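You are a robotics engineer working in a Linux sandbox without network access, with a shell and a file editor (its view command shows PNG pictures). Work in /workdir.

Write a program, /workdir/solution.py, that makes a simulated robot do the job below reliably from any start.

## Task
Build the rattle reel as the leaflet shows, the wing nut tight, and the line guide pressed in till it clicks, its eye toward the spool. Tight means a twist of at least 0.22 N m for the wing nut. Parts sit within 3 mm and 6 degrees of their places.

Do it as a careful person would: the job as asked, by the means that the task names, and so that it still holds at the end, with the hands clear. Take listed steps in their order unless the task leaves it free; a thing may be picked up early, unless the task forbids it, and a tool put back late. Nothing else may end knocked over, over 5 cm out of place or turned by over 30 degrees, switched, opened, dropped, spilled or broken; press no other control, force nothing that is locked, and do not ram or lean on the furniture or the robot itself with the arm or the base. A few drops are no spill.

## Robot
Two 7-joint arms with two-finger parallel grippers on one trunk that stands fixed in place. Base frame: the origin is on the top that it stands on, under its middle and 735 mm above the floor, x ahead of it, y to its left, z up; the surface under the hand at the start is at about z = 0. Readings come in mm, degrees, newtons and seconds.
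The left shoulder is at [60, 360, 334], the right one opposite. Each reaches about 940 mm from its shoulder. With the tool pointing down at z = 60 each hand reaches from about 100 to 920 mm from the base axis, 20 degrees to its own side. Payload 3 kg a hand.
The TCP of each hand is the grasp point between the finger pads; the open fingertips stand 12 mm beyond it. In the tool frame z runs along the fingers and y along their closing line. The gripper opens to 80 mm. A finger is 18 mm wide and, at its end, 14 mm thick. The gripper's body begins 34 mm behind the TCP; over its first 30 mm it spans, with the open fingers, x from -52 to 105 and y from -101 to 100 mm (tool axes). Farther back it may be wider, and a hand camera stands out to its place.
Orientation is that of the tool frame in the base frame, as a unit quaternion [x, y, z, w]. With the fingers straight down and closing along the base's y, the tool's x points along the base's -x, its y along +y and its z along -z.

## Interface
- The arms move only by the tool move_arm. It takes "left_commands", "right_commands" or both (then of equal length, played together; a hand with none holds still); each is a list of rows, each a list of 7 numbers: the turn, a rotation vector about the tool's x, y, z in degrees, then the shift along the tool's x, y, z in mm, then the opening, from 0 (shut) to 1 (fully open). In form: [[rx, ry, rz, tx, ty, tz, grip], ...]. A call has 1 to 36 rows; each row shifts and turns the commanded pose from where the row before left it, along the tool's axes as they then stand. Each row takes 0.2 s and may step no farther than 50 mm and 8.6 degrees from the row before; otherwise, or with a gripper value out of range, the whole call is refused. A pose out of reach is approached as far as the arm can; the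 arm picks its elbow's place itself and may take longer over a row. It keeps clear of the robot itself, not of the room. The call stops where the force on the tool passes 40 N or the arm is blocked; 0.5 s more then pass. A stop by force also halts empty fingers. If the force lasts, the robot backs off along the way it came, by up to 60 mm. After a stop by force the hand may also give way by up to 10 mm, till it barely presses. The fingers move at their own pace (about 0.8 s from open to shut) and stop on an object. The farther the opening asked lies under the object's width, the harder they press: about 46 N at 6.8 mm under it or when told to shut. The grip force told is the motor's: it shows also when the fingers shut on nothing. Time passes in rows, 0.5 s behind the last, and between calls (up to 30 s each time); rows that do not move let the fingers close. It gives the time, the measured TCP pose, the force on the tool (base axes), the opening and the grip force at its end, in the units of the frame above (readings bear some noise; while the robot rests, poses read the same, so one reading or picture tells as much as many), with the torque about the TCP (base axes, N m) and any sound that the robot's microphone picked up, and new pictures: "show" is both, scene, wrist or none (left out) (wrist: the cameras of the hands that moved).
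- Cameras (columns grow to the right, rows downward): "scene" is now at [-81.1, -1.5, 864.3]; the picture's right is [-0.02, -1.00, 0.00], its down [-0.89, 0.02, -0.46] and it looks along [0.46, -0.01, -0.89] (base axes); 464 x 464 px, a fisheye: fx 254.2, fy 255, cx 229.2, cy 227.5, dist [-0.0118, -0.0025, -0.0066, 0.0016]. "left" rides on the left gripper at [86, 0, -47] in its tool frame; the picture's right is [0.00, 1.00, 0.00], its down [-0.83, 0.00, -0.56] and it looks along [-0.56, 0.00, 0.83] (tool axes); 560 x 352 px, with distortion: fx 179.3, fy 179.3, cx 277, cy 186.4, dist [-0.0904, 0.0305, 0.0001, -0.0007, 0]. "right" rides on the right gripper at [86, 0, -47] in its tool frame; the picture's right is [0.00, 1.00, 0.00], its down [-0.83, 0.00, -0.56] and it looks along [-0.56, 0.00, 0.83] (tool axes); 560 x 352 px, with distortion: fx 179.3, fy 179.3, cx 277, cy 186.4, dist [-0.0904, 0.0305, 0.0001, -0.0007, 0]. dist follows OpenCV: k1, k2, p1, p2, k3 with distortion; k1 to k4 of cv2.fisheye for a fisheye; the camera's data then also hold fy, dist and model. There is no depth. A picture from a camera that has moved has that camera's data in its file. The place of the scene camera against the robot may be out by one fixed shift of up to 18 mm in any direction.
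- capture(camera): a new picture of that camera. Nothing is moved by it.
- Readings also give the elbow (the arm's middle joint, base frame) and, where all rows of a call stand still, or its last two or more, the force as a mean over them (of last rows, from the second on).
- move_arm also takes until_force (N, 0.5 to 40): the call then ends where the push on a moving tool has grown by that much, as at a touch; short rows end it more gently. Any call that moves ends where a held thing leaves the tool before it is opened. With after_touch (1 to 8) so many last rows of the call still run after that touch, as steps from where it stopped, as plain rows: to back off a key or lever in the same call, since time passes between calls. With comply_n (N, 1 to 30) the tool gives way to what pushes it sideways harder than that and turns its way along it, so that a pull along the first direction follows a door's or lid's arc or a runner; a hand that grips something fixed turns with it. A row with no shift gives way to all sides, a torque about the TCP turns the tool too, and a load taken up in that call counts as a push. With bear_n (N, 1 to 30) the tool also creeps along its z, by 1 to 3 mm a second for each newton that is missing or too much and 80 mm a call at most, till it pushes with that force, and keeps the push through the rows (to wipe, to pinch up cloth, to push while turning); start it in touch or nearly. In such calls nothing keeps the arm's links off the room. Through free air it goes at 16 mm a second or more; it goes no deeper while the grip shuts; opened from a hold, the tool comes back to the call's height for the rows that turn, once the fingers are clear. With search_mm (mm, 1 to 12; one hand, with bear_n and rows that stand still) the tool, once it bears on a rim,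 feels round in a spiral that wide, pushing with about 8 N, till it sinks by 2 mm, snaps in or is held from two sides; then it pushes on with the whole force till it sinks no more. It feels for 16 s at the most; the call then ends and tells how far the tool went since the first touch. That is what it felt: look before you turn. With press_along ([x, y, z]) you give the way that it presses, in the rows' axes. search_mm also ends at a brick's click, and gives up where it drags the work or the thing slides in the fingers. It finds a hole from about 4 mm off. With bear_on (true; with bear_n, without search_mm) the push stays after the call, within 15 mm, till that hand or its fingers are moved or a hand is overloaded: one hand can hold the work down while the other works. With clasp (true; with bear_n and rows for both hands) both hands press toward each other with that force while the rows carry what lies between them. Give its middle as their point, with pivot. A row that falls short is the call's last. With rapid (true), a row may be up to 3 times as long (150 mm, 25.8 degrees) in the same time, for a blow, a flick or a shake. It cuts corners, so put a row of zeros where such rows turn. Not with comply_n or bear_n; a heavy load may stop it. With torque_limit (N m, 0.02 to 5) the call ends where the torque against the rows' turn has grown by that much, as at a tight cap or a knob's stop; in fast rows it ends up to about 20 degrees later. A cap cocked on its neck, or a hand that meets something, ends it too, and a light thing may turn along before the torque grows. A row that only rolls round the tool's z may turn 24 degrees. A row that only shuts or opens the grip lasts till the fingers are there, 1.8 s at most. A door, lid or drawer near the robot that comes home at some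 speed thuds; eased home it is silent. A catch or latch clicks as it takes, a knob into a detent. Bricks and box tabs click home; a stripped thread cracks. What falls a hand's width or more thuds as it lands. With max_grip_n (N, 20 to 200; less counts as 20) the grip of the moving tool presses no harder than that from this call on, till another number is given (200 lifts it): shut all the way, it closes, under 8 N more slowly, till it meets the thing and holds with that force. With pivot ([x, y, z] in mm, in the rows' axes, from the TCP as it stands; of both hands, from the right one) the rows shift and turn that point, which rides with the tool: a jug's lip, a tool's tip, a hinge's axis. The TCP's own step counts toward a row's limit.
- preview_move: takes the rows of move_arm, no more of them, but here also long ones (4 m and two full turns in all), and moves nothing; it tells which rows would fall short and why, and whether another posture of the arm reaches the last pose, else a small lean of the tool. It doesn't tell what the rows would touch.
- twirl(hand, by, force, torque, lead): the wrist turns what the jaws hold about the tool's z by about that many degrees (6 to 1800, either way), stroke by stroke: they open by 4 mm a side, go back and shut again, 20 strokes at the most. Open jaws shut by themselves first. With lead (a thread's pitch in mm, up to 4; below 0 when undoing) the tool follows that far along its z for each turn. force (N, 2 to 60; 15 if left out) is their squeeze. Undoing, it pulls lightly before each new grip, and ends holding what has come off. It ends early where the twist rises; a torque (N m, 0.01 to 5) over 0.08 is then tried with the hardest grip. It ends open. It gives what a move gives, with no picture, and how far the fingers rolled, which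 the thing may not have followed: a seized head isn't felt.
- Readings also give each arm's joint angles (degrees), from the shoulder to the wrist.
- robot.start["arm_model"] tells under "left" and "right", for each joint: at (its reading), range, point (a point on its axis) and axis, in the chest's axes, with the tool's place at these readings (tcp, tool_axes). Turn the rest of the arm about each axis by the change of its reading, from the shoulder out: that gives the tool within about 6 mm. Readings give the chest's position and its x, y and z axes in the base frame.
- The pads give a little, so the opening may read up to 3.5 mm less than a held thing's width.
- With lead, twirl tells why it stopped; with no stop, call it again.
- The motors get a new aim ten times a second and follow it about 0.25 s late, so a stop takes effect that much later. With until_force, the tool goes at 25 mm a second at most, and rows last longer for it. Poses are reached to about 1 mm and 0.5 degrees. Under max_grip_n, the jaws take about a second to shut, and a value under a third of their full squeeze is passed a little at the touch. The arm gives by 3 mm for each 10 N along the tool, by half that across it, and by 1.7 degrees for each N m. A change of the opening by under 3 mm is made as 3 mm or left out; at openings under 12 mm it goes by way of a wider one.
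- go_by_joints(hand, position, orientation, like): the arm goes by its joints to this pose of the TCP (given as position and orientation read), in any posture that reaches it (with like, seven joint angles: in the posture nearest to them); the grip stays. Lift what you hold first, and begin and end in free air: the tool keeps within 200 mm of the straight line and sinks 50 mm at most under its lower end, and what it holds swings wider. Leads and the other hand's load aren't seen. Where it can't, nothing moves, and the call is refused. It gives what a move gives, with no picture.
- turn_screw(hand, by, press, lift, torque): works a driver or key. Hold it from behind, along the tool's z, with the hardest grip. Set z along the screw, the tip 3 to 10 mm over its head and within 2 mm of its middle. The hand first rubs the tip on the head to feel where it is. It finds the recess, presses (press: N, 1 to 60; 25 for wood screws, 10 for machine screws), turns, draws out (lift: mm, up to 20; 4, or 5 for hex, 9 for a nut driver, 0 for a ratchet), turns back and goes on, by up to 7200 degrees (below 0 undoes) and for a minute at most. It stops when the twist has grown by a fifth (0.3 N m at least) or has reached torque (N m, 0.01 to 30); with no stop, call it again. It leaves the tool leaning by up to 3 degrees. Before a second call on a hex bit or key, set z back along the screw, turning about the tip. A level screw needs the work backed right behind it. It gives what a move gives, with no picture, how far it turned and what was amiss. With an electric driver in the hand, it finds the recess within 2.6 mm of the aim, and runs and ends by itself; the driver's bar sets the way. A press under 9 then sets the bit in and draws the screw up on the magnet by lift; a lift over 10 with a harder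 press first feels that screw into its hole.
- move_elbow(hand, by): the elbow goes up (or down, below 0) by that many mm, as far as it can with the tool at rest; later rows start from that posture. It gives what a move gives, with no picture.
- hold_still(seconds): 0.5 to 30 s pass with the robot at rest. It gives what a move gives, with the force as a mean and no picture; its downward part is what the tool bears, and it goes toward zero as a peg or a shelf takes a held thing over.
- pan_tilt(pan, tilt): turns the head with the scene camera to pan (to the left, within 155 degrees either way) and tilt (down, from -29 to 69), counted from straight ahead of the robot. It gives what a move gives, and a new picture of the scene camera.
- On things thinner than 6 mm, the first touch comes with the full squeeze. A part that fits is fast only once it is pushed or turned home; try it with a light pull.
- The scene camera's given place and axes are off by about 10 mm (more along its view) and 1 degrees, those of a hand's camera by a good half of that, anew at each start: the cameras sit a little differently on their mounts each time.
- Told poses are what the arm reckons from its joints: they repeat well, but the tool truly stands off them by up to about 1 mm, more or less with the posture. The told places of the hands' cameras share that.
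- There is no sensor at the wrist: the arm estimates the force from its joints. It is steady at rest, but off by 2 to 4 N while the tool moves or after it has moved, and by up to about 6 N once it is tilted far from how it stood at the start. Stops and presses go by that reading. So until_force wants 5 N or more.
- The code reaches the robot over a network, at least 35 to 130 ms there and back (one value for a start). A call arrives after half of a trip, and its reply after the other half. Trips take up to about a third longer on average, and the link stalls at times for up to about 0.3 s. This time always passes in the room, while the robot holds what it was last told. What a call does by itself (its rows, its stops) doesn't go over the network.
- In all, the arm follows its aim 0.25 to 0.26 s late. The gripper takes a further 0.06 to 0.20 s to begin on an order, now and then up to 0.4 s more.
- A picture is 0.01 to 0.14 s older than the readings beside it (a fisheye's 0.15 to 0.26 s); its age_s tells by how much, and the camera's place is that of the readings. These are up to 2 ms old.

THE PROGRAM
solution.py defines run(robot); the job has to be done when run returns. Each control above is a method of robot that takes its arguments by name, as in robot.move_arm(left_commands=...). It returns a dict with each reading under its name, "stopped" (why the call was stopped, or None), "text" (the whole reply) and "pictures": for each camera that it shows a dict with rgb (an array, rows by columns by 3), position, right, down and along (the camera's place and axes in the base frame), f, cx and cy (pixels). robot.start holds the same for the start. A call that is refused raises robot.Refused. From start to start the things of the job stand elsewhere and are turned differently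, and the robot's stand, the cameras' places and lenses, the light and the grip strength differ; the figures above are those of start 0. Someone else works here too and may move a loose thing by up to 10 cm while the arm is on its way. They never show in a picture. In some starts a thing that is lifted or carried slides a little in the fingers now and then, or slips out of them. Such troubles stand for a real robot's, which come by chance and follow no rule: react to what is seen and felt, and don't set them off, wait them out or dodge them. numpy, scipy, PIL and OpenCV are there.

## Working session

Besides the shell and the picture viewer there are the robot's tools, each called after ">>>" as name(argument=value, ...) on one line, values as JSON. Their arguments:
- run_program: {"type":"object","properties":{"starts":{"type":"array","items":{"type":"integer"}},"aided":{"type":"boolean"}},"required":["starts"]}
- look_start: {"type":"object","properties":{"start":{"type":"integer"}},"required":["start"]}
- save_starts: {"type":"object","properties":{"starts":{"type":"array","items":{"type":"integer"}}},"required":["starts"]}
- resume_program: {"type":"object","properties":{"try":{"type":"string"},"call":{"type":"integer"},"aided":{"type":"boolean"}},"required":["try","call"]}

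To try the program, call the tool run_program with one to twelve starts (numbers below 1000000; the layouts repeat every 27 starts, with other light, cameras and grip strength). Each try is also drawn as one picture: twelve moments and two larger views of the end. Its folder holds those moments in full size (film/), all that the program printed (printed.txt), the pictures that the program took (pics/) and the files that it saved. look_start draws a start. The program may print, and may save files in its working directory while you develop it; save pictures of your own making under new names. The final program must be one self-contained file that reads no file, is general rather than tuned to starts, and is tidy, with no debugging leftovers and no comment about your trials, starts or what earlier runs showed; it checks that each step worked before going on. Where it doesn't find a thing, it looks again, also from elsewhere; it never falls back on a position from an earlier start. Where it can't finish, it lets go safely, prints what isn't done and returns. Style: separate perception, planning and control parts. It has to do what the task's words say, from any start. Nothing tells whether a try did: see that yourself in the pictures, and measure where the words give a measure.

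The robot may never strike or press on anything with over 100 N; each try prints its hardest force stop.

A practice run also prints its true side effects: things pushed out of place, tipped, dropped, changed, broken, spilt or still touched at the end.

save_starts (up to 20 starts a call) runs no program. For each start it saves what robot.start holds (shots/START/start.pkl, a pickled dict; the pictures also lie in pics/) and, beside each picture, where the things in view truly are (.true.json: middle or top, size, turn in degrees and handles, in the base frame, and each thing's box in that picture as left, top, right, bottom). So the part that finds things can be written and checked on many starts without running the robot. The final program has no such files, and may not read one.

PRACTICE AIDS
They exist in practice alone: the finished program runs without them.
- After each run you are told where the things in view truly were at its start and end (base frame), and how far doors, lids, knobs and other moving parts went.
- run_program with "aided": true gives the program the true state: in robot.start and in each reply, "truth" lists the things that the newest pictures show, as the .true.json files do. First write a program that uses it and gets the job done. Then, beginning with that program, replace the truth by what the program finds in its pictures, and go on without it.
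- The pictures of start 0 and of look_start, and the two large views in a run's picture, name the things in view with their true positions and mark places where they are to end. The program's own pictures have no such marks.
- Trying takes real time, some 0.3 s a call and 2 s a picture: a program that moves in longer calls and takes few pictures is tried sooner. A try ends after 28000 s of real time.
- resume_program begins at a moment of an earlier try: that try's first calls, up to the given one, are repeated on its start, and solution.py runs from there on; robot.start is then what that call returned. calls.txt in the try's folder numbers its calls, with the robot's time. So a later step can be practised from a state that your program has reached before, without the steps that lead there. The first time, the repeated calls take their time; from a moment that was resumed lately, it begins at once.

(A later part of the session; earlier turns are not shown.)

```bash
cd /workdir && ls && wc -l src/*.py && cat dev/build.sh && cat dev/x_dbg.py && ls runs | tail -20
```

```text
__pycache__
dev
pics
runs
shots
solution.py
src
start0
   278 src/a_head.py
   173 src/b_kit.py
   261 src/c_vision.py
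   406 src/d_detect.py
   505 src/e_plan.py
   315 src/f_control.py
   501 src/g_job.py
  2439 total
#!/bin/bash
# build.sh [extra files]: concatenates the sources into solution.py
cd /workdir; cat src/*.py "$@" > solution.py; python3 -m py_compile solution.py && wc -l solution.py


# ---- development driver
import traceback, base64, zlib
np.set_printoptions(precision=1, suppress=True, linewidth=170)
VIEWS = []; LOG = open('log.txt', 'w'); _print = print
def log(*a, **k): _print(*a, file=LOG, flush=True, **k)
SAID = Counter()
def print(*a, **k):
    SAID[str(a)] += 1; log(*a, **k)
    if SAID[str(a)] < 3: _print(*a, **k)
def truth_near(robot, name, p):
    c = [t for t in (robot.truth or []) if NAMES.get(t['name']) == name and np.linalg.norm(np.array(t['centre']) - p) < 25]
    return min(c, key=lambda t: np.linalg.norm(np.array(t['centre']) - p)) if c else None
def hook(cls, name, after=None, before=None):
    f = getattr(cls, name)
    def g(self, *a, **k):
        b = before(self, *a, **k) if before else None
        r = f(self, *a, **k)
        if after: after(self, r, b, *a, **k)
        return r
    setattr(cls, name, g)
def _look(arm, v, b): VIEWS.append((v, pack(v, hand=arm.hand, n=arm.robot.n, truth=arm.robot.truth, held=None if arm.held is None else (arm.held.name, arm.held.pose.p, arm.held.pose.R))))
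def _flush():
    for i, x in enumerate(VIEWS):
        if isinstance(x, tuple): x[1]['drift'] = x[0].drift; x[1]['mount'] = (x[0].mount.error.p, x[0].mount.error.R); x[1]['board_colour'] = x[0].mount.board_colour; VIEWS[i] = x[1]
hook(Arm, 'look', _look)
def _fetch(B, T, p0, C, headroom):
    if T is None: log(' no transfer'); return
    arm = B.rig.arms[T.hand]; part = C.part
    log(' take%s %s c%.1f lean %d hd %.0f>%.0f fall %.0f agr %.2f moved' % ('' if headroom != 40 else ' ASIDE tilt %.0f>%.0f' % (part.pose.tilt, T.seat.tilt), T.hand[0], T.cost, np.degrees(np.arcsin(-arm.pose.R[2, 0])), twist_of(arm.pose.R), twist_of((T.seat @ T.grip.pose).R), T.fall, B.scene.agreement), part.pose.p - p0, 'w %.1f/%.0f' % (arm.width, T.grip.width))
hook(Builder, 'fetch', _fetch, lambda B, C, *a: C.part.pose.p)
def _align(B, end, h0, arm, step, seat, margin):
    log(' held %.2f end %.1f d' % (B.held_share, end), arm.held.pose(arm.grip.pinch) - h0(arm.grip.pinch), Rotation.from_matrix(arm.held.pose.R @ h0.R.T).as_rotvec(degrees=True), 'off', arm.offset, ('yaw %.1f' % B.scene.fitted('red half').pose.yaw if step.carrier != 'bracket' else ''))
hook(Builder, 'align', _align, lambda B, arm, *a: arm.held.pose)
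def _lower(arm, short, b, place, rims=(), end=0, up=None):
    if arm.reply['stopped']: log('  touch', 'holding' if arm.held else 'empty', arm.pose.p - place.p, 'F', arm.force)
hook(Arm, 'lower', _lower)
_so = Arm.set_opening
def _set(arm, o, **k):
    _so(arm, o, **k)
    if o == 0: arm.closed = arm.width
Arm.set_opening = _set
hook(Arm, 'take', lambda arm, r, b, part, grip: r or log('  missed', arm.hand, getattr(arm, 'closed', None), grip.width, grip.pose.local(grip.pinch), grip.pinch, arm.pose.axis))
def _shows(sc, r, b, view, part):
    t = truth_near(ROBOT, part.name, part.middle)
    log(' seen %s %.2f n%d' % (r, sc.share, sc.count), sc.seen.pose.p - part.pose.p, 'true', t and (np.array(t['centre']) - part.middle, t['yaw'], t['tilt']))
hook(Scene, 'shows', _shows)
def _search(sc, r, b, views, name, *a, **k): log(' search', name, len(views), [(round(q, 2), x.middle.round(), round(x.pose.tilt)) for q, x in r])
hook(Scene, 'candidates', _search)
hook(Rig, 'unwind', lambda rig, r, b, arm, g: print('  UNWIND', arm.hand, r))
hook(Arm, 'shove', lambda arm, r, b, s, e: print('  SHOVE', arm.hand, s.p, e.p, s.axis))
def state(B):
    P = lambda q: (q.p, q.R)
    return dict(fixed=[P(b.pose) for b in (B.scene.board, B.scene.bracket, B.scene.leaflet)], loose=[(b.name, P(b.pose)) for b in B.scene.loose], built=[(b.name, P(b.pose)) for b in B.scene.built],
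                arms={h: (P(a.mount.error), a.mount.board_colour, a.offset, a.parked, a.opening) for h, a in B.rig.arms.items()}, model={k: MODEL[k] for k in ('arm_model', 'chest position', 'chest axes')})
def restore(robot, S):
    robot.start = {**robot.start, **S['model']}
    B = Builder(robot, Pose(*S['fixed'][0])); sc = B.scene; sc.bracket.pose = Pose(*S['fixed'][1]); sc.leaflet.pose = Pose(*S['fixed'][2])
    sc.loose, sc.built = ([Body(SHAPES[n], Pose(*p), n) for n, p in S[k]] for k in ('loose', 'built'))
    B.tight = S.get('tight', False); B.scout.last_seen = S.get('last_seen', {})
    for h, (e, c, o, pk, op) in S['arms'].items():
        a = B.rig.arms[h]; a.mount.error = Pose(*e); a.mount.board_colour = c; a.correct(o); a.parked = pk; a.opening = op
    return B
STATES = {}
def _attempt(B, action, *a):
    if len(B.scene.built) >= globals().get('LAST', 99): raise Stuck('LAST')
    _flush(); k = len(B.scene.built); st = (ROBOT.n, dict(state(B), tight=B.tight, last_seen=dict(B.scout.last_seen))); STATES.setdefault(k, st); STATES['c%d' % ROBOT.n] = st
    log(k, action.__name__, getattr(a[0], 'name', '') if a else '', 'call', ROBOT.n, 't %.0f' % ROBOT.last['time'], 'short', ROBOT.short)
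hook(Builder, 'attempt', None, _attempt)
hook(Arm, 'screw_down', lambda arm, r, b, *a: print('  screwed', r[0], round(r[1]), arm.torque[2]))
hook(Arm, 'stroke', lambda arm, r, b, **k: log('  stroke', r[0], round(r[1]), arm.pose.p, arm.force, arm.torque[2], arm.width, arm.joints[[2, 6]]))
hook(Scene, 'stance_of', lambda sc, r, b, v, rung: log('  stance %.2f %.0f' % (r[0], r[1].pose.tilt), len(v)))
_mv = Arm.move
def _move(arm, poses, *a, **k):
    r = _mv(arm, poses, *a, **k)
    if k.get('until_force', 0) > 8: log('  press', k['until_force'], arm.pose.p, arm.clicked)
    elif not r and 'until_force' not in k: print('  STOP', arm.robot.n, arm.pose.p, (arm.reply['stopped'] or 'reach')[:90])
    return r
Arm.move = _move
def run(robot):
    global MODEL, ROBOT
    ROBOT = robot = Rec(robot); B = None
    try:
        if 'RESUME' in globals():
            first, S = pickle.loads(zlib.decompress(base64.b64decode(RESUME))); B = restore(robot, S); MODEL = robot.start; robot.n = BASE
            experiment(B) if 'experiment' in globals() else B.assemble()
        else:
            MODEL = robot.start; B = Builder(robot, locate_board(robot)); B.build()
        B.withdraw(); print('END call', robot.n, 't %.0f' % robot.last['time'], 'short', robot.short, len(B.undone()))
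    except Exception:
        print('FAIL at', B and len(B.scene.built), 'call', robot.n, traceback.format_exc()[-120:].replace('\n', ' ')); log(traceback.format_exc()); log(robot.last['text'][:500])
    _flush(); pickle.dump(dict(views=VIEWS, states=STATES, previews=robot.previews), open('data.pkl', 'wb'))
037_start7
037_start8
038_start23
039_start23
040_start23
041_start23
042_start8
043_start101
043_start104
044_start109
044_start112
044_start118
045_start24
046_start139
046_start143
046_start144
046_start147
046_start156
046_start158
047_start144
```

```bash
cd /workdir && cat src/g_job.py
```

```text
# ======================================================================================
# The job
# ======================================================================================

class Step(NamedTuple):
    """One step of the leaflet. Heights are those of the part over its seat."""

    name: str
    carrier: str
    seats: list             # on the carrier
    rims: tuple             # the heights at which the part has to find its way in
    gap: float = 0.0        # the height at which it is let go
    fall: float = 0.0       # the greatest such height, where the hand has no room lower down
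    fall_cost: float = 1.0

    @property
    def headroom(self):
        return self.rims[0] + 10


STEPS = [
    Step("spacer", "bracket", [(*AXLE_AT, 19)], (97,), fall=75, fall_cost=0.01),
    Step("bushing", "bracket", [(*AXLE_AT, 31)], (85,)),
    Step("red half", "bracket", [(*AXLE_AT, 31)], (85, 69), fall=16, fall_cost=0.03),
    Step("bell", "red half", [(*at, DISC_TOP) for at in BELL_PINS], (29, 11), gap=3, fall=8, fall_cost=0.1),
    Step("rung", "red half", [(*at, 4) for at in RUNG_HOLES], (8,), gap=3),
    Step("cream half", "red half", [(0, 0, 44)], (41, 25, 12)),
    Step("washer", "bracket", [(*AXLE_AT, 100)], (16,), fall=6, fall_cost=0.05),
    Step("wing nut", "bracket", [(*AXLE_AT, NUT_SEAT + THREAD)], (5.5,), gap=1.5),
    Step("guide", "bracket", [(*GUIDE_HOLE_AT, 10)], (9,), gap=3),
]
SCATTERED = {"red half": 1, "cream half": 1, "bell": 3, "spacer": 1, "wing nut": 1}
SPARE_TRIES, FRUITLESS_SEARCHES = 14, 3
PRESSES = (22, 30, 36, 40)
# For each try at a seat: by how much a held part has to match better elsewhere to count as slid.
MARGINS = (0.25, 1.0, 0.1)

# Places of the hands over the board for a look at everything: x, y, z, heading, lean.
LOOKOUTS = {
    "right": [(200, -70, 190, -20, -25), (230, -10, 170, 90, -10), (200, -50, 190, 190, -20)],
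    "left": [(-90, -20, 190, 180, -25), (-40, -50, 170, -90, -10), (20, -10, 190, 0, -25), (-60, -20, 190, 80, -15)],
}
SEARCH_SPOTS = [(x, y, 0) for y in (-60, -230, 90) for x in (0, -170, 170, -340, 340)]


class Scout:
    """Moves the cameras about to find things."""

    def __init__(self, rig):
        self.rig, self.scene, self.arms = rig, rig.scene, rig.arms
        self.last_seen, self.failures = {}, Counter()

    def look_out(self, hand):
        arm, views = self.arms[hand], []
        for x, y, z, heading, lean in LOOKOUTS[hand]:
            if self.rig.travel(arm, self.scene.board.pose @ Pose([x, y, z], tool_down(heading, lean)), floor=150):
                views.append(arm.look())
        return views

    def survey(self):
        """Fixes the places of the board and of the cameras, and finds the parts."""
        scene = self.scene
        for arm in self.arms.values():
            arm.move([arm.aim.shifted(max(350 - arm.aim.p[2], 0) * EZ)])
        views = {hand: self.look_out(hand) or self.look_out(hand) for hand in LOOKOUTS}
        for hand in HANDS:
            board, bracket = scene.board.at(scene.board.pose), scene.bracket.at(scene.bracket.pose)
            if not views[hand] or calibrate(views[hand], board, bracket) < FOUND:
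                raise Stuck(f"the {hand} hand's camera doesn't show the board")
            if hand == HANDS[0]:
                scene.board.pose, scene.bracket.pose = (b.pose.shifted(-board.pose.p[2] * EZ) for b in (board, bracket))
            self.arms[hand].correct(scene.bracket.pose.p - bracket.pose.p)
            for view in views[hand]:
                view.drift = view.drift + self.arms[hand].offset
            learn_board_colour(views[hand], scene)
        views = views["left"] + views["right"]
        scene.leaflet.pose = scene.board.pose @ LEAFLET_BEHIND_BOARD
        locate_leaflet(views, scene)
        scene.loose = [Body(SHAPES[name], scene.board.pose @ Pose(at), name) for name in HOLDERS for at in HOLDERS[name]]
        for name, count in SCATTERED.items():
            self.turns_up(views, name, count)

    def looks_at(self, place, count, wanted=lambda pose: True, **kinds):
        """Views of the place from different sides, as they are taken."""
        headings = []
        for arm, pose in viewpoints(place, list(self.arms.values()), Relief(self.scene.solids()), **kinds):
            heading = twist_of(pose.R)
            if len(headings) < count and all(abs(wrap(heading - other)) > 70 for other in headings) and wanted(pose):
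                if self.rig.travel(arm, pose):
                    headings.append(heading)
                    yield self.rig.look(arm, place)

    def looks_round(self, part):
        """Views from up to three sides where nothing stands before the part."""
        def unhidden(pose):
            points = part.pose(part.shape.corners)
            hidden = sum(body.hides(pose(CAMERA_IN_TOOL.p), points) for body in self.scene.solids(part))
            return np.mean(hidden == 0) > 0.45

        return self.looks_at(part.middle, 3, unhidden)

    def turns_up(self, views, name, count=1, **where):
        """Searches the views for so many parts, and looks closely at what isn't plain; tells whether all are found."""
        scene, least = self.scene, 0.55 if name in RODS else 0.35
        for agreement, part in scene.candidates(views, name, count + 1, **where):
            if agreement > PLAIN and name not in RODS:
                scene.loose.append(part)
            elif not scene.search(list(self.looks_round(part)), name, near=part.middle, reach=32, least=least):
                scene.empty_spots.append(part.middle)
                continue
            count -= 1
            if count == 0:
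                return True
        return False

    def find_near(self, name, spot):
        views = list(self.looks_at(np.array([*spot[:2], 60.0]), 3))
        return self.turns_up(views, name, near=spot, reach=180, least=0.35)

    def find(self, name):
        """Looks for a part round where it was last seen, then from the lookouts, then spot by spot."""
        if self.failures[name] >= FRUITLESS_SEARCHES:
            raise Stuck(f"the {name} is nowhere to be seen")
        if not (name in self.last_seen and self.find_near(name, self.last_seen[name])
                or self.turns_up([view for hand in LOOKOUTS for view in self.look_out(hand)], name)
                or any(self.find_near(name, spot) for spot in self.scene.board.pose(SEARCH_SPOTS))):
            self.failures[name] += 1
            self.scene.empty_spots.clear()

    def find_missing(self):
        """Looks for each part that is neither fitted nor known to lie somewhere."""
        for step in STEPS:
            for _ in range(len(step.seats) - sum(body.name == step.name for body in self.scene.loose + self.scene.built)):
                self.find(step.name)

    def verify(self, arm, part, felt):
        """Checks, from other sides if need be, that the part sits in its place; felt says that it was felt to."""
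        scene, views = self.scene, []
        for view in itertools.chain([self.rig.look(arm, part.middle)], self.looks_round(part)):
            views.append(view)
            if scene.shows(view, part):
                return
        hanging = scene.hanging(views, part)
        if hanging:
            scene.loose.append(hanging)
        if hanging or scene.search(views, part.name, near=part.middle, reach=200, least=SURE) or not felt:
            scene.built.remove(part)
            self.last_seen[part.name] = part.middle
            raise Mishap(f"the {part.name} didn't stay in its place")
        print(f"The {part.name} was felt to go in, but can't be seen there.")

    def inspect_rungs(self):
        """Looks down on the spool; a rung that doesn't stand upright in its hole counts as loose again."""
        scene = self.scene
        views = list(self.looks_at(scene.axle + 70 * EZ, 2, heights=(68,), leans=(-35,), ahead=30))
        scene.refit_spool(views)
        for rung in [body for body in scene.built if body.name == "rung"]:
            share, seen = scene.stance_of(views, rung)
            if views and (share < 0.5 or seen.pose.tilt > 5):
                scene.built.remove(rung)
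                scene.loose += [seen] * (share >= 0.5)
                self.last_seen["rung"] = rung.middle
                raise Mishap("a rung doesn't stand upright")


class Builder:
    """Takes the leaflet's steps one by one."""

    def __init__(self, robot, board_pose):
        self.scene = Scene(board_pose)
        self.rig = Rig(robot, self.scene)
        self.scout = Scout(self.rig)
        self.arms = list(self.rig.arms.values())
        self.tight, self.clicked, self.shortcut = False, False, True

    def free_seats(self, step):
        seats = [self.scene.fitted(step.carrier).pose @ Pose(at) for at in step.seats]
        taken = [body.pose.p for body in self.scene.built if body.name == step.name]
        return [seat for seat in seats if all(np.linalg.norm(seat.p - p) > 12 for p in taken)]

    def goal_of(self, step):
        seats = self.free_seats(step)
        if step.name == "bell":
            seats.sort(key=lambda seat: np.linalg.norm(seat.p - self.rig.arms["right"].chain.shoulder))
        yaws = range(0, 360, 15 if step.name == "wing nut" else PERIODS.get(step.name, 15))
        costs = [0.0, 4.0] if step.name == "guide" else [0.0] * len(yaws)
        return Goal([seats[0] @ Pose(R=turn(EZ, yaw)) for yaw in yaws], costs, step.fall, step.fall_cost)

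    def choose(self, step, goal):
        parts = [part for part in self.scene.loose if part.name == step.name]
        parts = [part for part in parts if part.lowest > goal.seats[0].p[2] - 10] or parts[:3]
        for roundabout in (False, True):
            plans = [plan(part, goal, self.scene, self.arms, roundabout, self.shortcut) for part in parts]
            choices = min(filter(None, plans), key=lambda choices: choices.best().cost, default=None)
            if choices and (roundabout or choices.best().cost < EASY_ENOUGH):
                return choices
        if parts and self.shortcut:
            self.shove(parts[0])
        self.shortcut = True
        raise Mishap(f"no {step.name} lies where a hand can take it")

    def shove(self, part):
        """Pushes a part out of a place where it can't be taken, and leaves it to be looked for again."""
        self.scout.last_seen[part.name] = part.middle
        for arm, start, end in shoves(part, self.scene, self.arms)[:20]:
            arm.opening = 0.0
            if self.rig.travel(arm, start.shifted(max(part.highest + 32 - start.p[2], 60) * EZ), [start, end]):
                self.rig.look(arm, part.middle)
                arm.shove(start, end)
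                self.scout.last_seen[part.name] = part.middle + end.p - start.p
                break
        self.scene.loose.remove(part)

    def fetch(self, choices, headroom):
        """Takes the part in a hand by the best transfer that the arm can follow; gives that, or None."""
        scene, rig, part = self.scene, self.rig, choices.part
        for _ in range(24):
            transfer = choices.best()
            if transfer is None:
                break
            arm, grip = rig.arms[transfer.hand], transfer.grip
            pick, place = part.pose @ grip.pose, transfer.seat @ grip.pose
            arm.opening = grip.width + ROOM_TO_TAKE
            if not rig.travel(arm, pick.shifted((max(part.highest + 32, 82) - pick.p[2]) * EZ), [pick]):
                choices.reject(transfer, placing=False)
            elif not rig.can_carry(arm, pick, place.shifted(headroom * EZ), place.shifted(transfer.fall * EZ)):
                choices.reject(transfer, placing=True)
            else:
                self.scout.last_seen[part.name] = part.middle
                if not scene.confirm(rig.look(arm, part.middle), part):
                    raise Mishap(f"the {part.name} isn't where it was")
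                if np.linalg.norm((part.pose @ grip.pose).p - pick.p) > 3.5:
                    raise Mishap(f"the {part.name} lies a little off")
                taken = arm.take(part, grip)
                scene.loose.remove(part)
                if not taken:
                    scene.empty_spots.append(part.middle)
                    raise Mishap(f"the fingers missed the {part.name}")
                return transfer
        for arm in self.arms:
            rig.park(arm)
        return None

    def check_hold(self, arm):
        if not arm.holds():
            name, arm.held = arm.held.name, None
            self.scout.last_seen[name] = arm.pose.p
            arm.set_opening(arm.grip.width + ROOM_TO_LEAVE)
            raise Slip(f"the {name} slipped out of the fingers")

    def carry(self, arm, seat, headroom):
        self.check_hold(arm)
        place = seat @ arm.held.pose.inverse()
        arrived = self.rig.travel(arm, place.shifted(headroom * EZ))
        self.check_hold(arm)
        if not arrived:
            raise Mishap(f"the arm didn't get there with the {arm.held.name}")

    def put_aside(self, arm, transfer):
        part = arm.held
        self.carry(arm, transfer.seat, transfer.fall + 25)
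        arm.lower(transfer.seat @ part.pose.inverse(), end=transfer.fall - 0.5)
        arm.let_go()
        arm.rise(62, 20.0)
        part = part.at(landed(part, transfer.seat))
        self.scout.last_seen[part.name] = part.middle
        self.scene.loose.append(part)
        self.scene.confirm(self.rig.look(arm, part.middle), part)

    def free_hand(self, arm):
        """Puts down what the hand still holds after a mishap."""
        part, = arm.load()
        goal = goal_aside(part, self.scene, self.arms, held=True)
        grip = arm.grip._replace(pose=arm.held.pose.inverse())
        choices = Choices(part, goal, self.scene, [arm], [grip], held=True) if goal.seats else None
        while arm.held:
            transfer = choices and choices.best()
            if not transfer:
                raise Stuck(f"there is no place to put the {part.name} down")
            try:
                self.put_aside(arm, transfer)
            except Mishap:
                choices.reject(transfer, placing=True)

    def study_hold(self, arm, view, margin):
        """Finds how the part sits in the fingers; the hand rises for that if something hides the part."""
        held, = arm.load()
        hidden = len(visible_edges(view, held, self.scene.solids())[0]) < 0.7 * len(visible_edges(view, held)[0])
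        if hidden:
            arm.rise(55, 20.0)
            view = arm.look()
            held, = arm.load()
        self.check_hold(arm)
        self.held_share = refit_held(view, held, arm.grip, self.scene.solids(), margin)
        arm.held.pose = arm.pose.inverse() @ held.pose
        if hidden:
            arm.move([arm.aim.shifted(-55 * EZ)], step=15.0)

    def align(self, arm, step, seat, margin):
        """Brings the held part over its seat and looks at it; gives the height at which it is to be let go."""
        scene, carrier = self.scene, self.scene.fitted(step.carrier)
        self.carry(arm, carrier.pose @ seat, step.headroom)
        view = self.rig.look(arm, carrier.pose(seat.p) + step.rims[0] * EZ)
        if step.carrier == "red half":
            scene.refit_spool([view], arm.load())
        self.study_hold(arm, view, margin)
        place, width = carrier.pose @ seat @ arm.held.pose.inverse(), round(arm.width)
        cost, fall = room_cost(Relief(scene.solids()), place, finger_points(width + ROOM_TO_LEAVE, width),
                               max(step.fall, step.gap) + 2.5, step.fall_cost)
        if np.isinf(cost) or not arm.can_follow([place.shifted(fall * EZ)]):
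            raise Mishap(f"the {step.name} has slid too far in the fingers")
        return max(fall, step.gap)

    def work_down(self, arm, step, seat):
        """Lets the cream half right itself where it has stopped, and turns it afresh while it hangs on the rungs."""
        for spin in (0, 0, 3, -3, 0, 6, -6, 0):
            half, = arm.load()
            start = half.pose.p
            arm.let_go()
            self.scene.follow_down(self.rig.look(arm, half.middle), half, seat)
            if half.pose.p[2] < seat.p[2] + 4:
                return
            arm.move([arm.aim.shifted(half.pose.p - start)], step=4.0)
            if not arm.pinch(half, arm.grip):
                break
            arm.rise(4)
            self.study_hold(arm, self.rig.look(arm, half.middle), MARGINS[0])
            place = seat @ Pose(R=turn(EZ, spin)) @ arm.held.pose.inverse()
            arm.move([Pose([*place.p[:2], arm.aim.p[2]], place.R)], swing=4.0)
            arm.lower(place, step.rims)
        arm.let_go()
        raise Stuck("the cream half won't go onto the rungs")

    def bring_in(self, arm, step, seat):
        """Takes the held part into this seat on its carrier."""
        carrier, hold = self.scene.fitted(step.carrier), arm.held.pose
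        for margin in MARGINS:
            arm.held.pose = hold
            end = self.align(arm, step, seat, margin)
            inside = arm.insert(carrier.pose @ seat, step.rims, end, snug="half" in step.name)
            self.check_hold(arm)
            if inside:
                break
            arm.rise(step.headroom - arm.height_over(carrier.pose @ seat))
        else:
            raise Mishap(f"the {step.name} won't go in")
        if step.name == "guide":
            self.clicked = arm.press(carrier.pose @ seat @ arm.held.pose.inverse(), PRESSES)
        elif step.name == "cream half" and arm.height_over(carrier.pose @ seat) > 2.5:
            self.work_down(arm, step, carrier.pose @ seat)

    def fit_part(self, arm, step, transfer):
        """Fits the held part and checks that it sits there; one that slips out over its seat may have dropped into it."""
        carrier, place = self.scene.fitted(step.carrier), transfer.seat @ transfer.grip.pose
        seat, felt = carrier.pose.inverse() @ transfer.seat, True
        try:
            self.bring_in(arm, step, seat)
        except Slip:
            felt = False
            if np.linalg.norm((arm.pose.p - place.p)[:2]) > 25:
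                raise
        arm.let_go()
        self.scene.built.append(Body(SHAPES[step.name], carrier.pose @ seat, step.name))
        arm.rise(max(place.p[2] + step.headroom, 150, arm.aim.p[2]) - arm.aim.p[2], 20.0)
        self.scout.verify(arm, self.scene.built[-1], felt)

    def place_part(self, step):
        """One move of the step's part: to its seat if it can go there, else aside."""
        if step.name == "cream half":
            self.scout.inspect_rungs()
        goal = self.goal_of(step)
        choices = self.choose(step, goal)
        transfer = self.fetch(choices, step.headroom if choices.goal is goal else 40)
        self.shortcut = transfer is not None
        if transfer and choices.goal is goal:
            self.fit_part(self.rig.arms[transfer.hand], step, transfer)
        elif transfer:
            self.put_aside(self.rig.arms[transfer.hand], transfer)

    def tighten(self):
        """Screws the wing nut down from where it sits on its thread."""
        nut, home = self.scene.fitted("wing nut"), self.scene.axle[2] + NUT_SEAT
        for arm, grasp in screwing_poses(nut, self.arms):
            arm.opening = 40.0
            if self.rig.travel(arm, grasp.shifted(45 * EZ), [grasp]):
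                self.rig.look(arm, nut.middle)
                tight, turned = arm.screw_down(grasp, nut.pose.p[2] - home)
                arm.rise(45)
                self.scene.refit_nut(self.rig.look(arm, nut.middle), max(nut.pose.p[2] - turned * PITCH / 360, home))
                self.scout.verify(arm, nut, tight)
                self.tight = tight and nut.pose.p[2] < home + 3.5
                break
        if not self.tight:
            raise Mishap("the wing nut isn't tight on the washer")

    def push_guide(self):
        """Presses on the guide's eye with the shut fingers."""
        guide = self.scene.fitted("guide")
        top = np.array([*guide.pose.p[:2], guide.highest])
        for arm, pose in viewpoints(top, self.arms, Relief(self.scene.solids(guide)), (FINGERTIP + 8,), (0,)):
            arm.opening = 0.0
            if self.rig.travel(arm, pose.shifted(20 * EZ), [pose]):
                arm.clicked = False
                arm.move([pose], step=5.0)
                self.clicked = arm.press(pose.shifted(-8 * EZ), PRESSES)
                arm.rise(60, 20.0)
                return

    def move_away(self, part):
        """Puts a part where it is clearly easier to take."""
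        limit = max(trouble_to_take(part, self.scene, self.arms) - 2, AWKWARD)
        choices = detour(part, self.scene, self.arms, lambda: trouble_to_take(part, self.scene, self.arms) < limit)
        transfer = choices and self.fetch(choices, 40)
        if transfer:
            self.put_aside(self.rig.arms[transfer.hand], transfer)

    def attempt(self, action, *arguments):
        """Runs the action once all parts are accounted for; after a mishap, it frees the hands."""
        self.scout.find_missing()
        try:
            action(*arguments)
        except Mishap as mishap:
            print(f"Trying again: {mishap}.")
            for arm in self.arms:
                if arm.held:
                    self.free_hand(arm)

    def make_room(self):
        """Moves the later parts that lie awkwardly to better places, while the spool isn't yet in the way."""
        for name in ("wing nut", "bell", "cream half"):
            for attempt in range(SCATTERED[name] + 2):
                awkward = [part for part in self.scene.loose
                           if part.name == name and trouble_to_take(part, self.scene, self.arms) > AWKWARD]
                if not awkward:
                    break
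                self.attempt(self.move_away, awkward[attempt % len(awkward)])

    def steps_left(self):
        return [step for step in STEPS if sum(body.name == step.name for body in self.scene.built) < len(step.seats)]

    def build(self):
        self.scout.survey()
        self.assemble()

    def assemble(self):
        tries = Counter()
        while steps := self.steps_left():
            step = steps[0]
            tries[step.name] += 1
            if tries[step.name] > SPARE_TRIES + 2 * len(step.seats):
                raise Stuck(f"the work doesn't get on to the {step.name}")
            if step.name == "red half" and tries[step.name] == 1:
                self.make_room()
            if step.name == "guide" and not self.tight:
                self.attempt(self.tighten)
            else:
                self.attempt(self.place_part, step)
        if not self.clicked:
            self.push_guide()

    def withdraw(self):
        """Sets down what is still in a hand, right below it, and takes the hands out of the way."""
        for arm in self.arms:
            if arm.held:
                arm.lower(arm.aim.shifted(-arm.load()[0].lowest * EZ))
                arm.let_go()
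                arm.rise(40)
        for arm in self.arms:
            if not arm.parked:
                self.rig.park(arm)

    def undone(self):
        return ([f"the {step.name} isn't fitted" for step in self.steps_left()] +
                ["the wing nut isn't tight"] * (not self.tight) + ["the guide hasn't clicked"] * (not self.clicked))


def locate_board(robot):
    """The board's pose from the head's camera, which looks about if need be."""
    picture = robot.start["pictures"]["scene"]
    for pan, tilt in ((-30, 60), (30, 60), (0, 45), (-70, 55), (70, 55), (0, 65)):
        if pose := find_board(View(picture, Mount())):
            return pose
        picture = robot.pan_tilt(pan=pan, tilt=tilt)["pictures"]["scene"]
    return None


def run(robot):
    board_pose = locate_board(robot)
    if board_pose is None:
        print("Not done: the parts board is nowhere to be seen, and nothing is built.")
        return
    builder = Builder(robot, board_pose)
    for work in (builder.build, builder.withdraw):
        try:
            work()
        except (Stuck, robot.Refused) as trouble:
            print(f"Stopping: {trouble}.")
    undone = builder.undone()
    print(f"Not done: {'; '.join(undone)}." if undone else "The reel is built.")
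```

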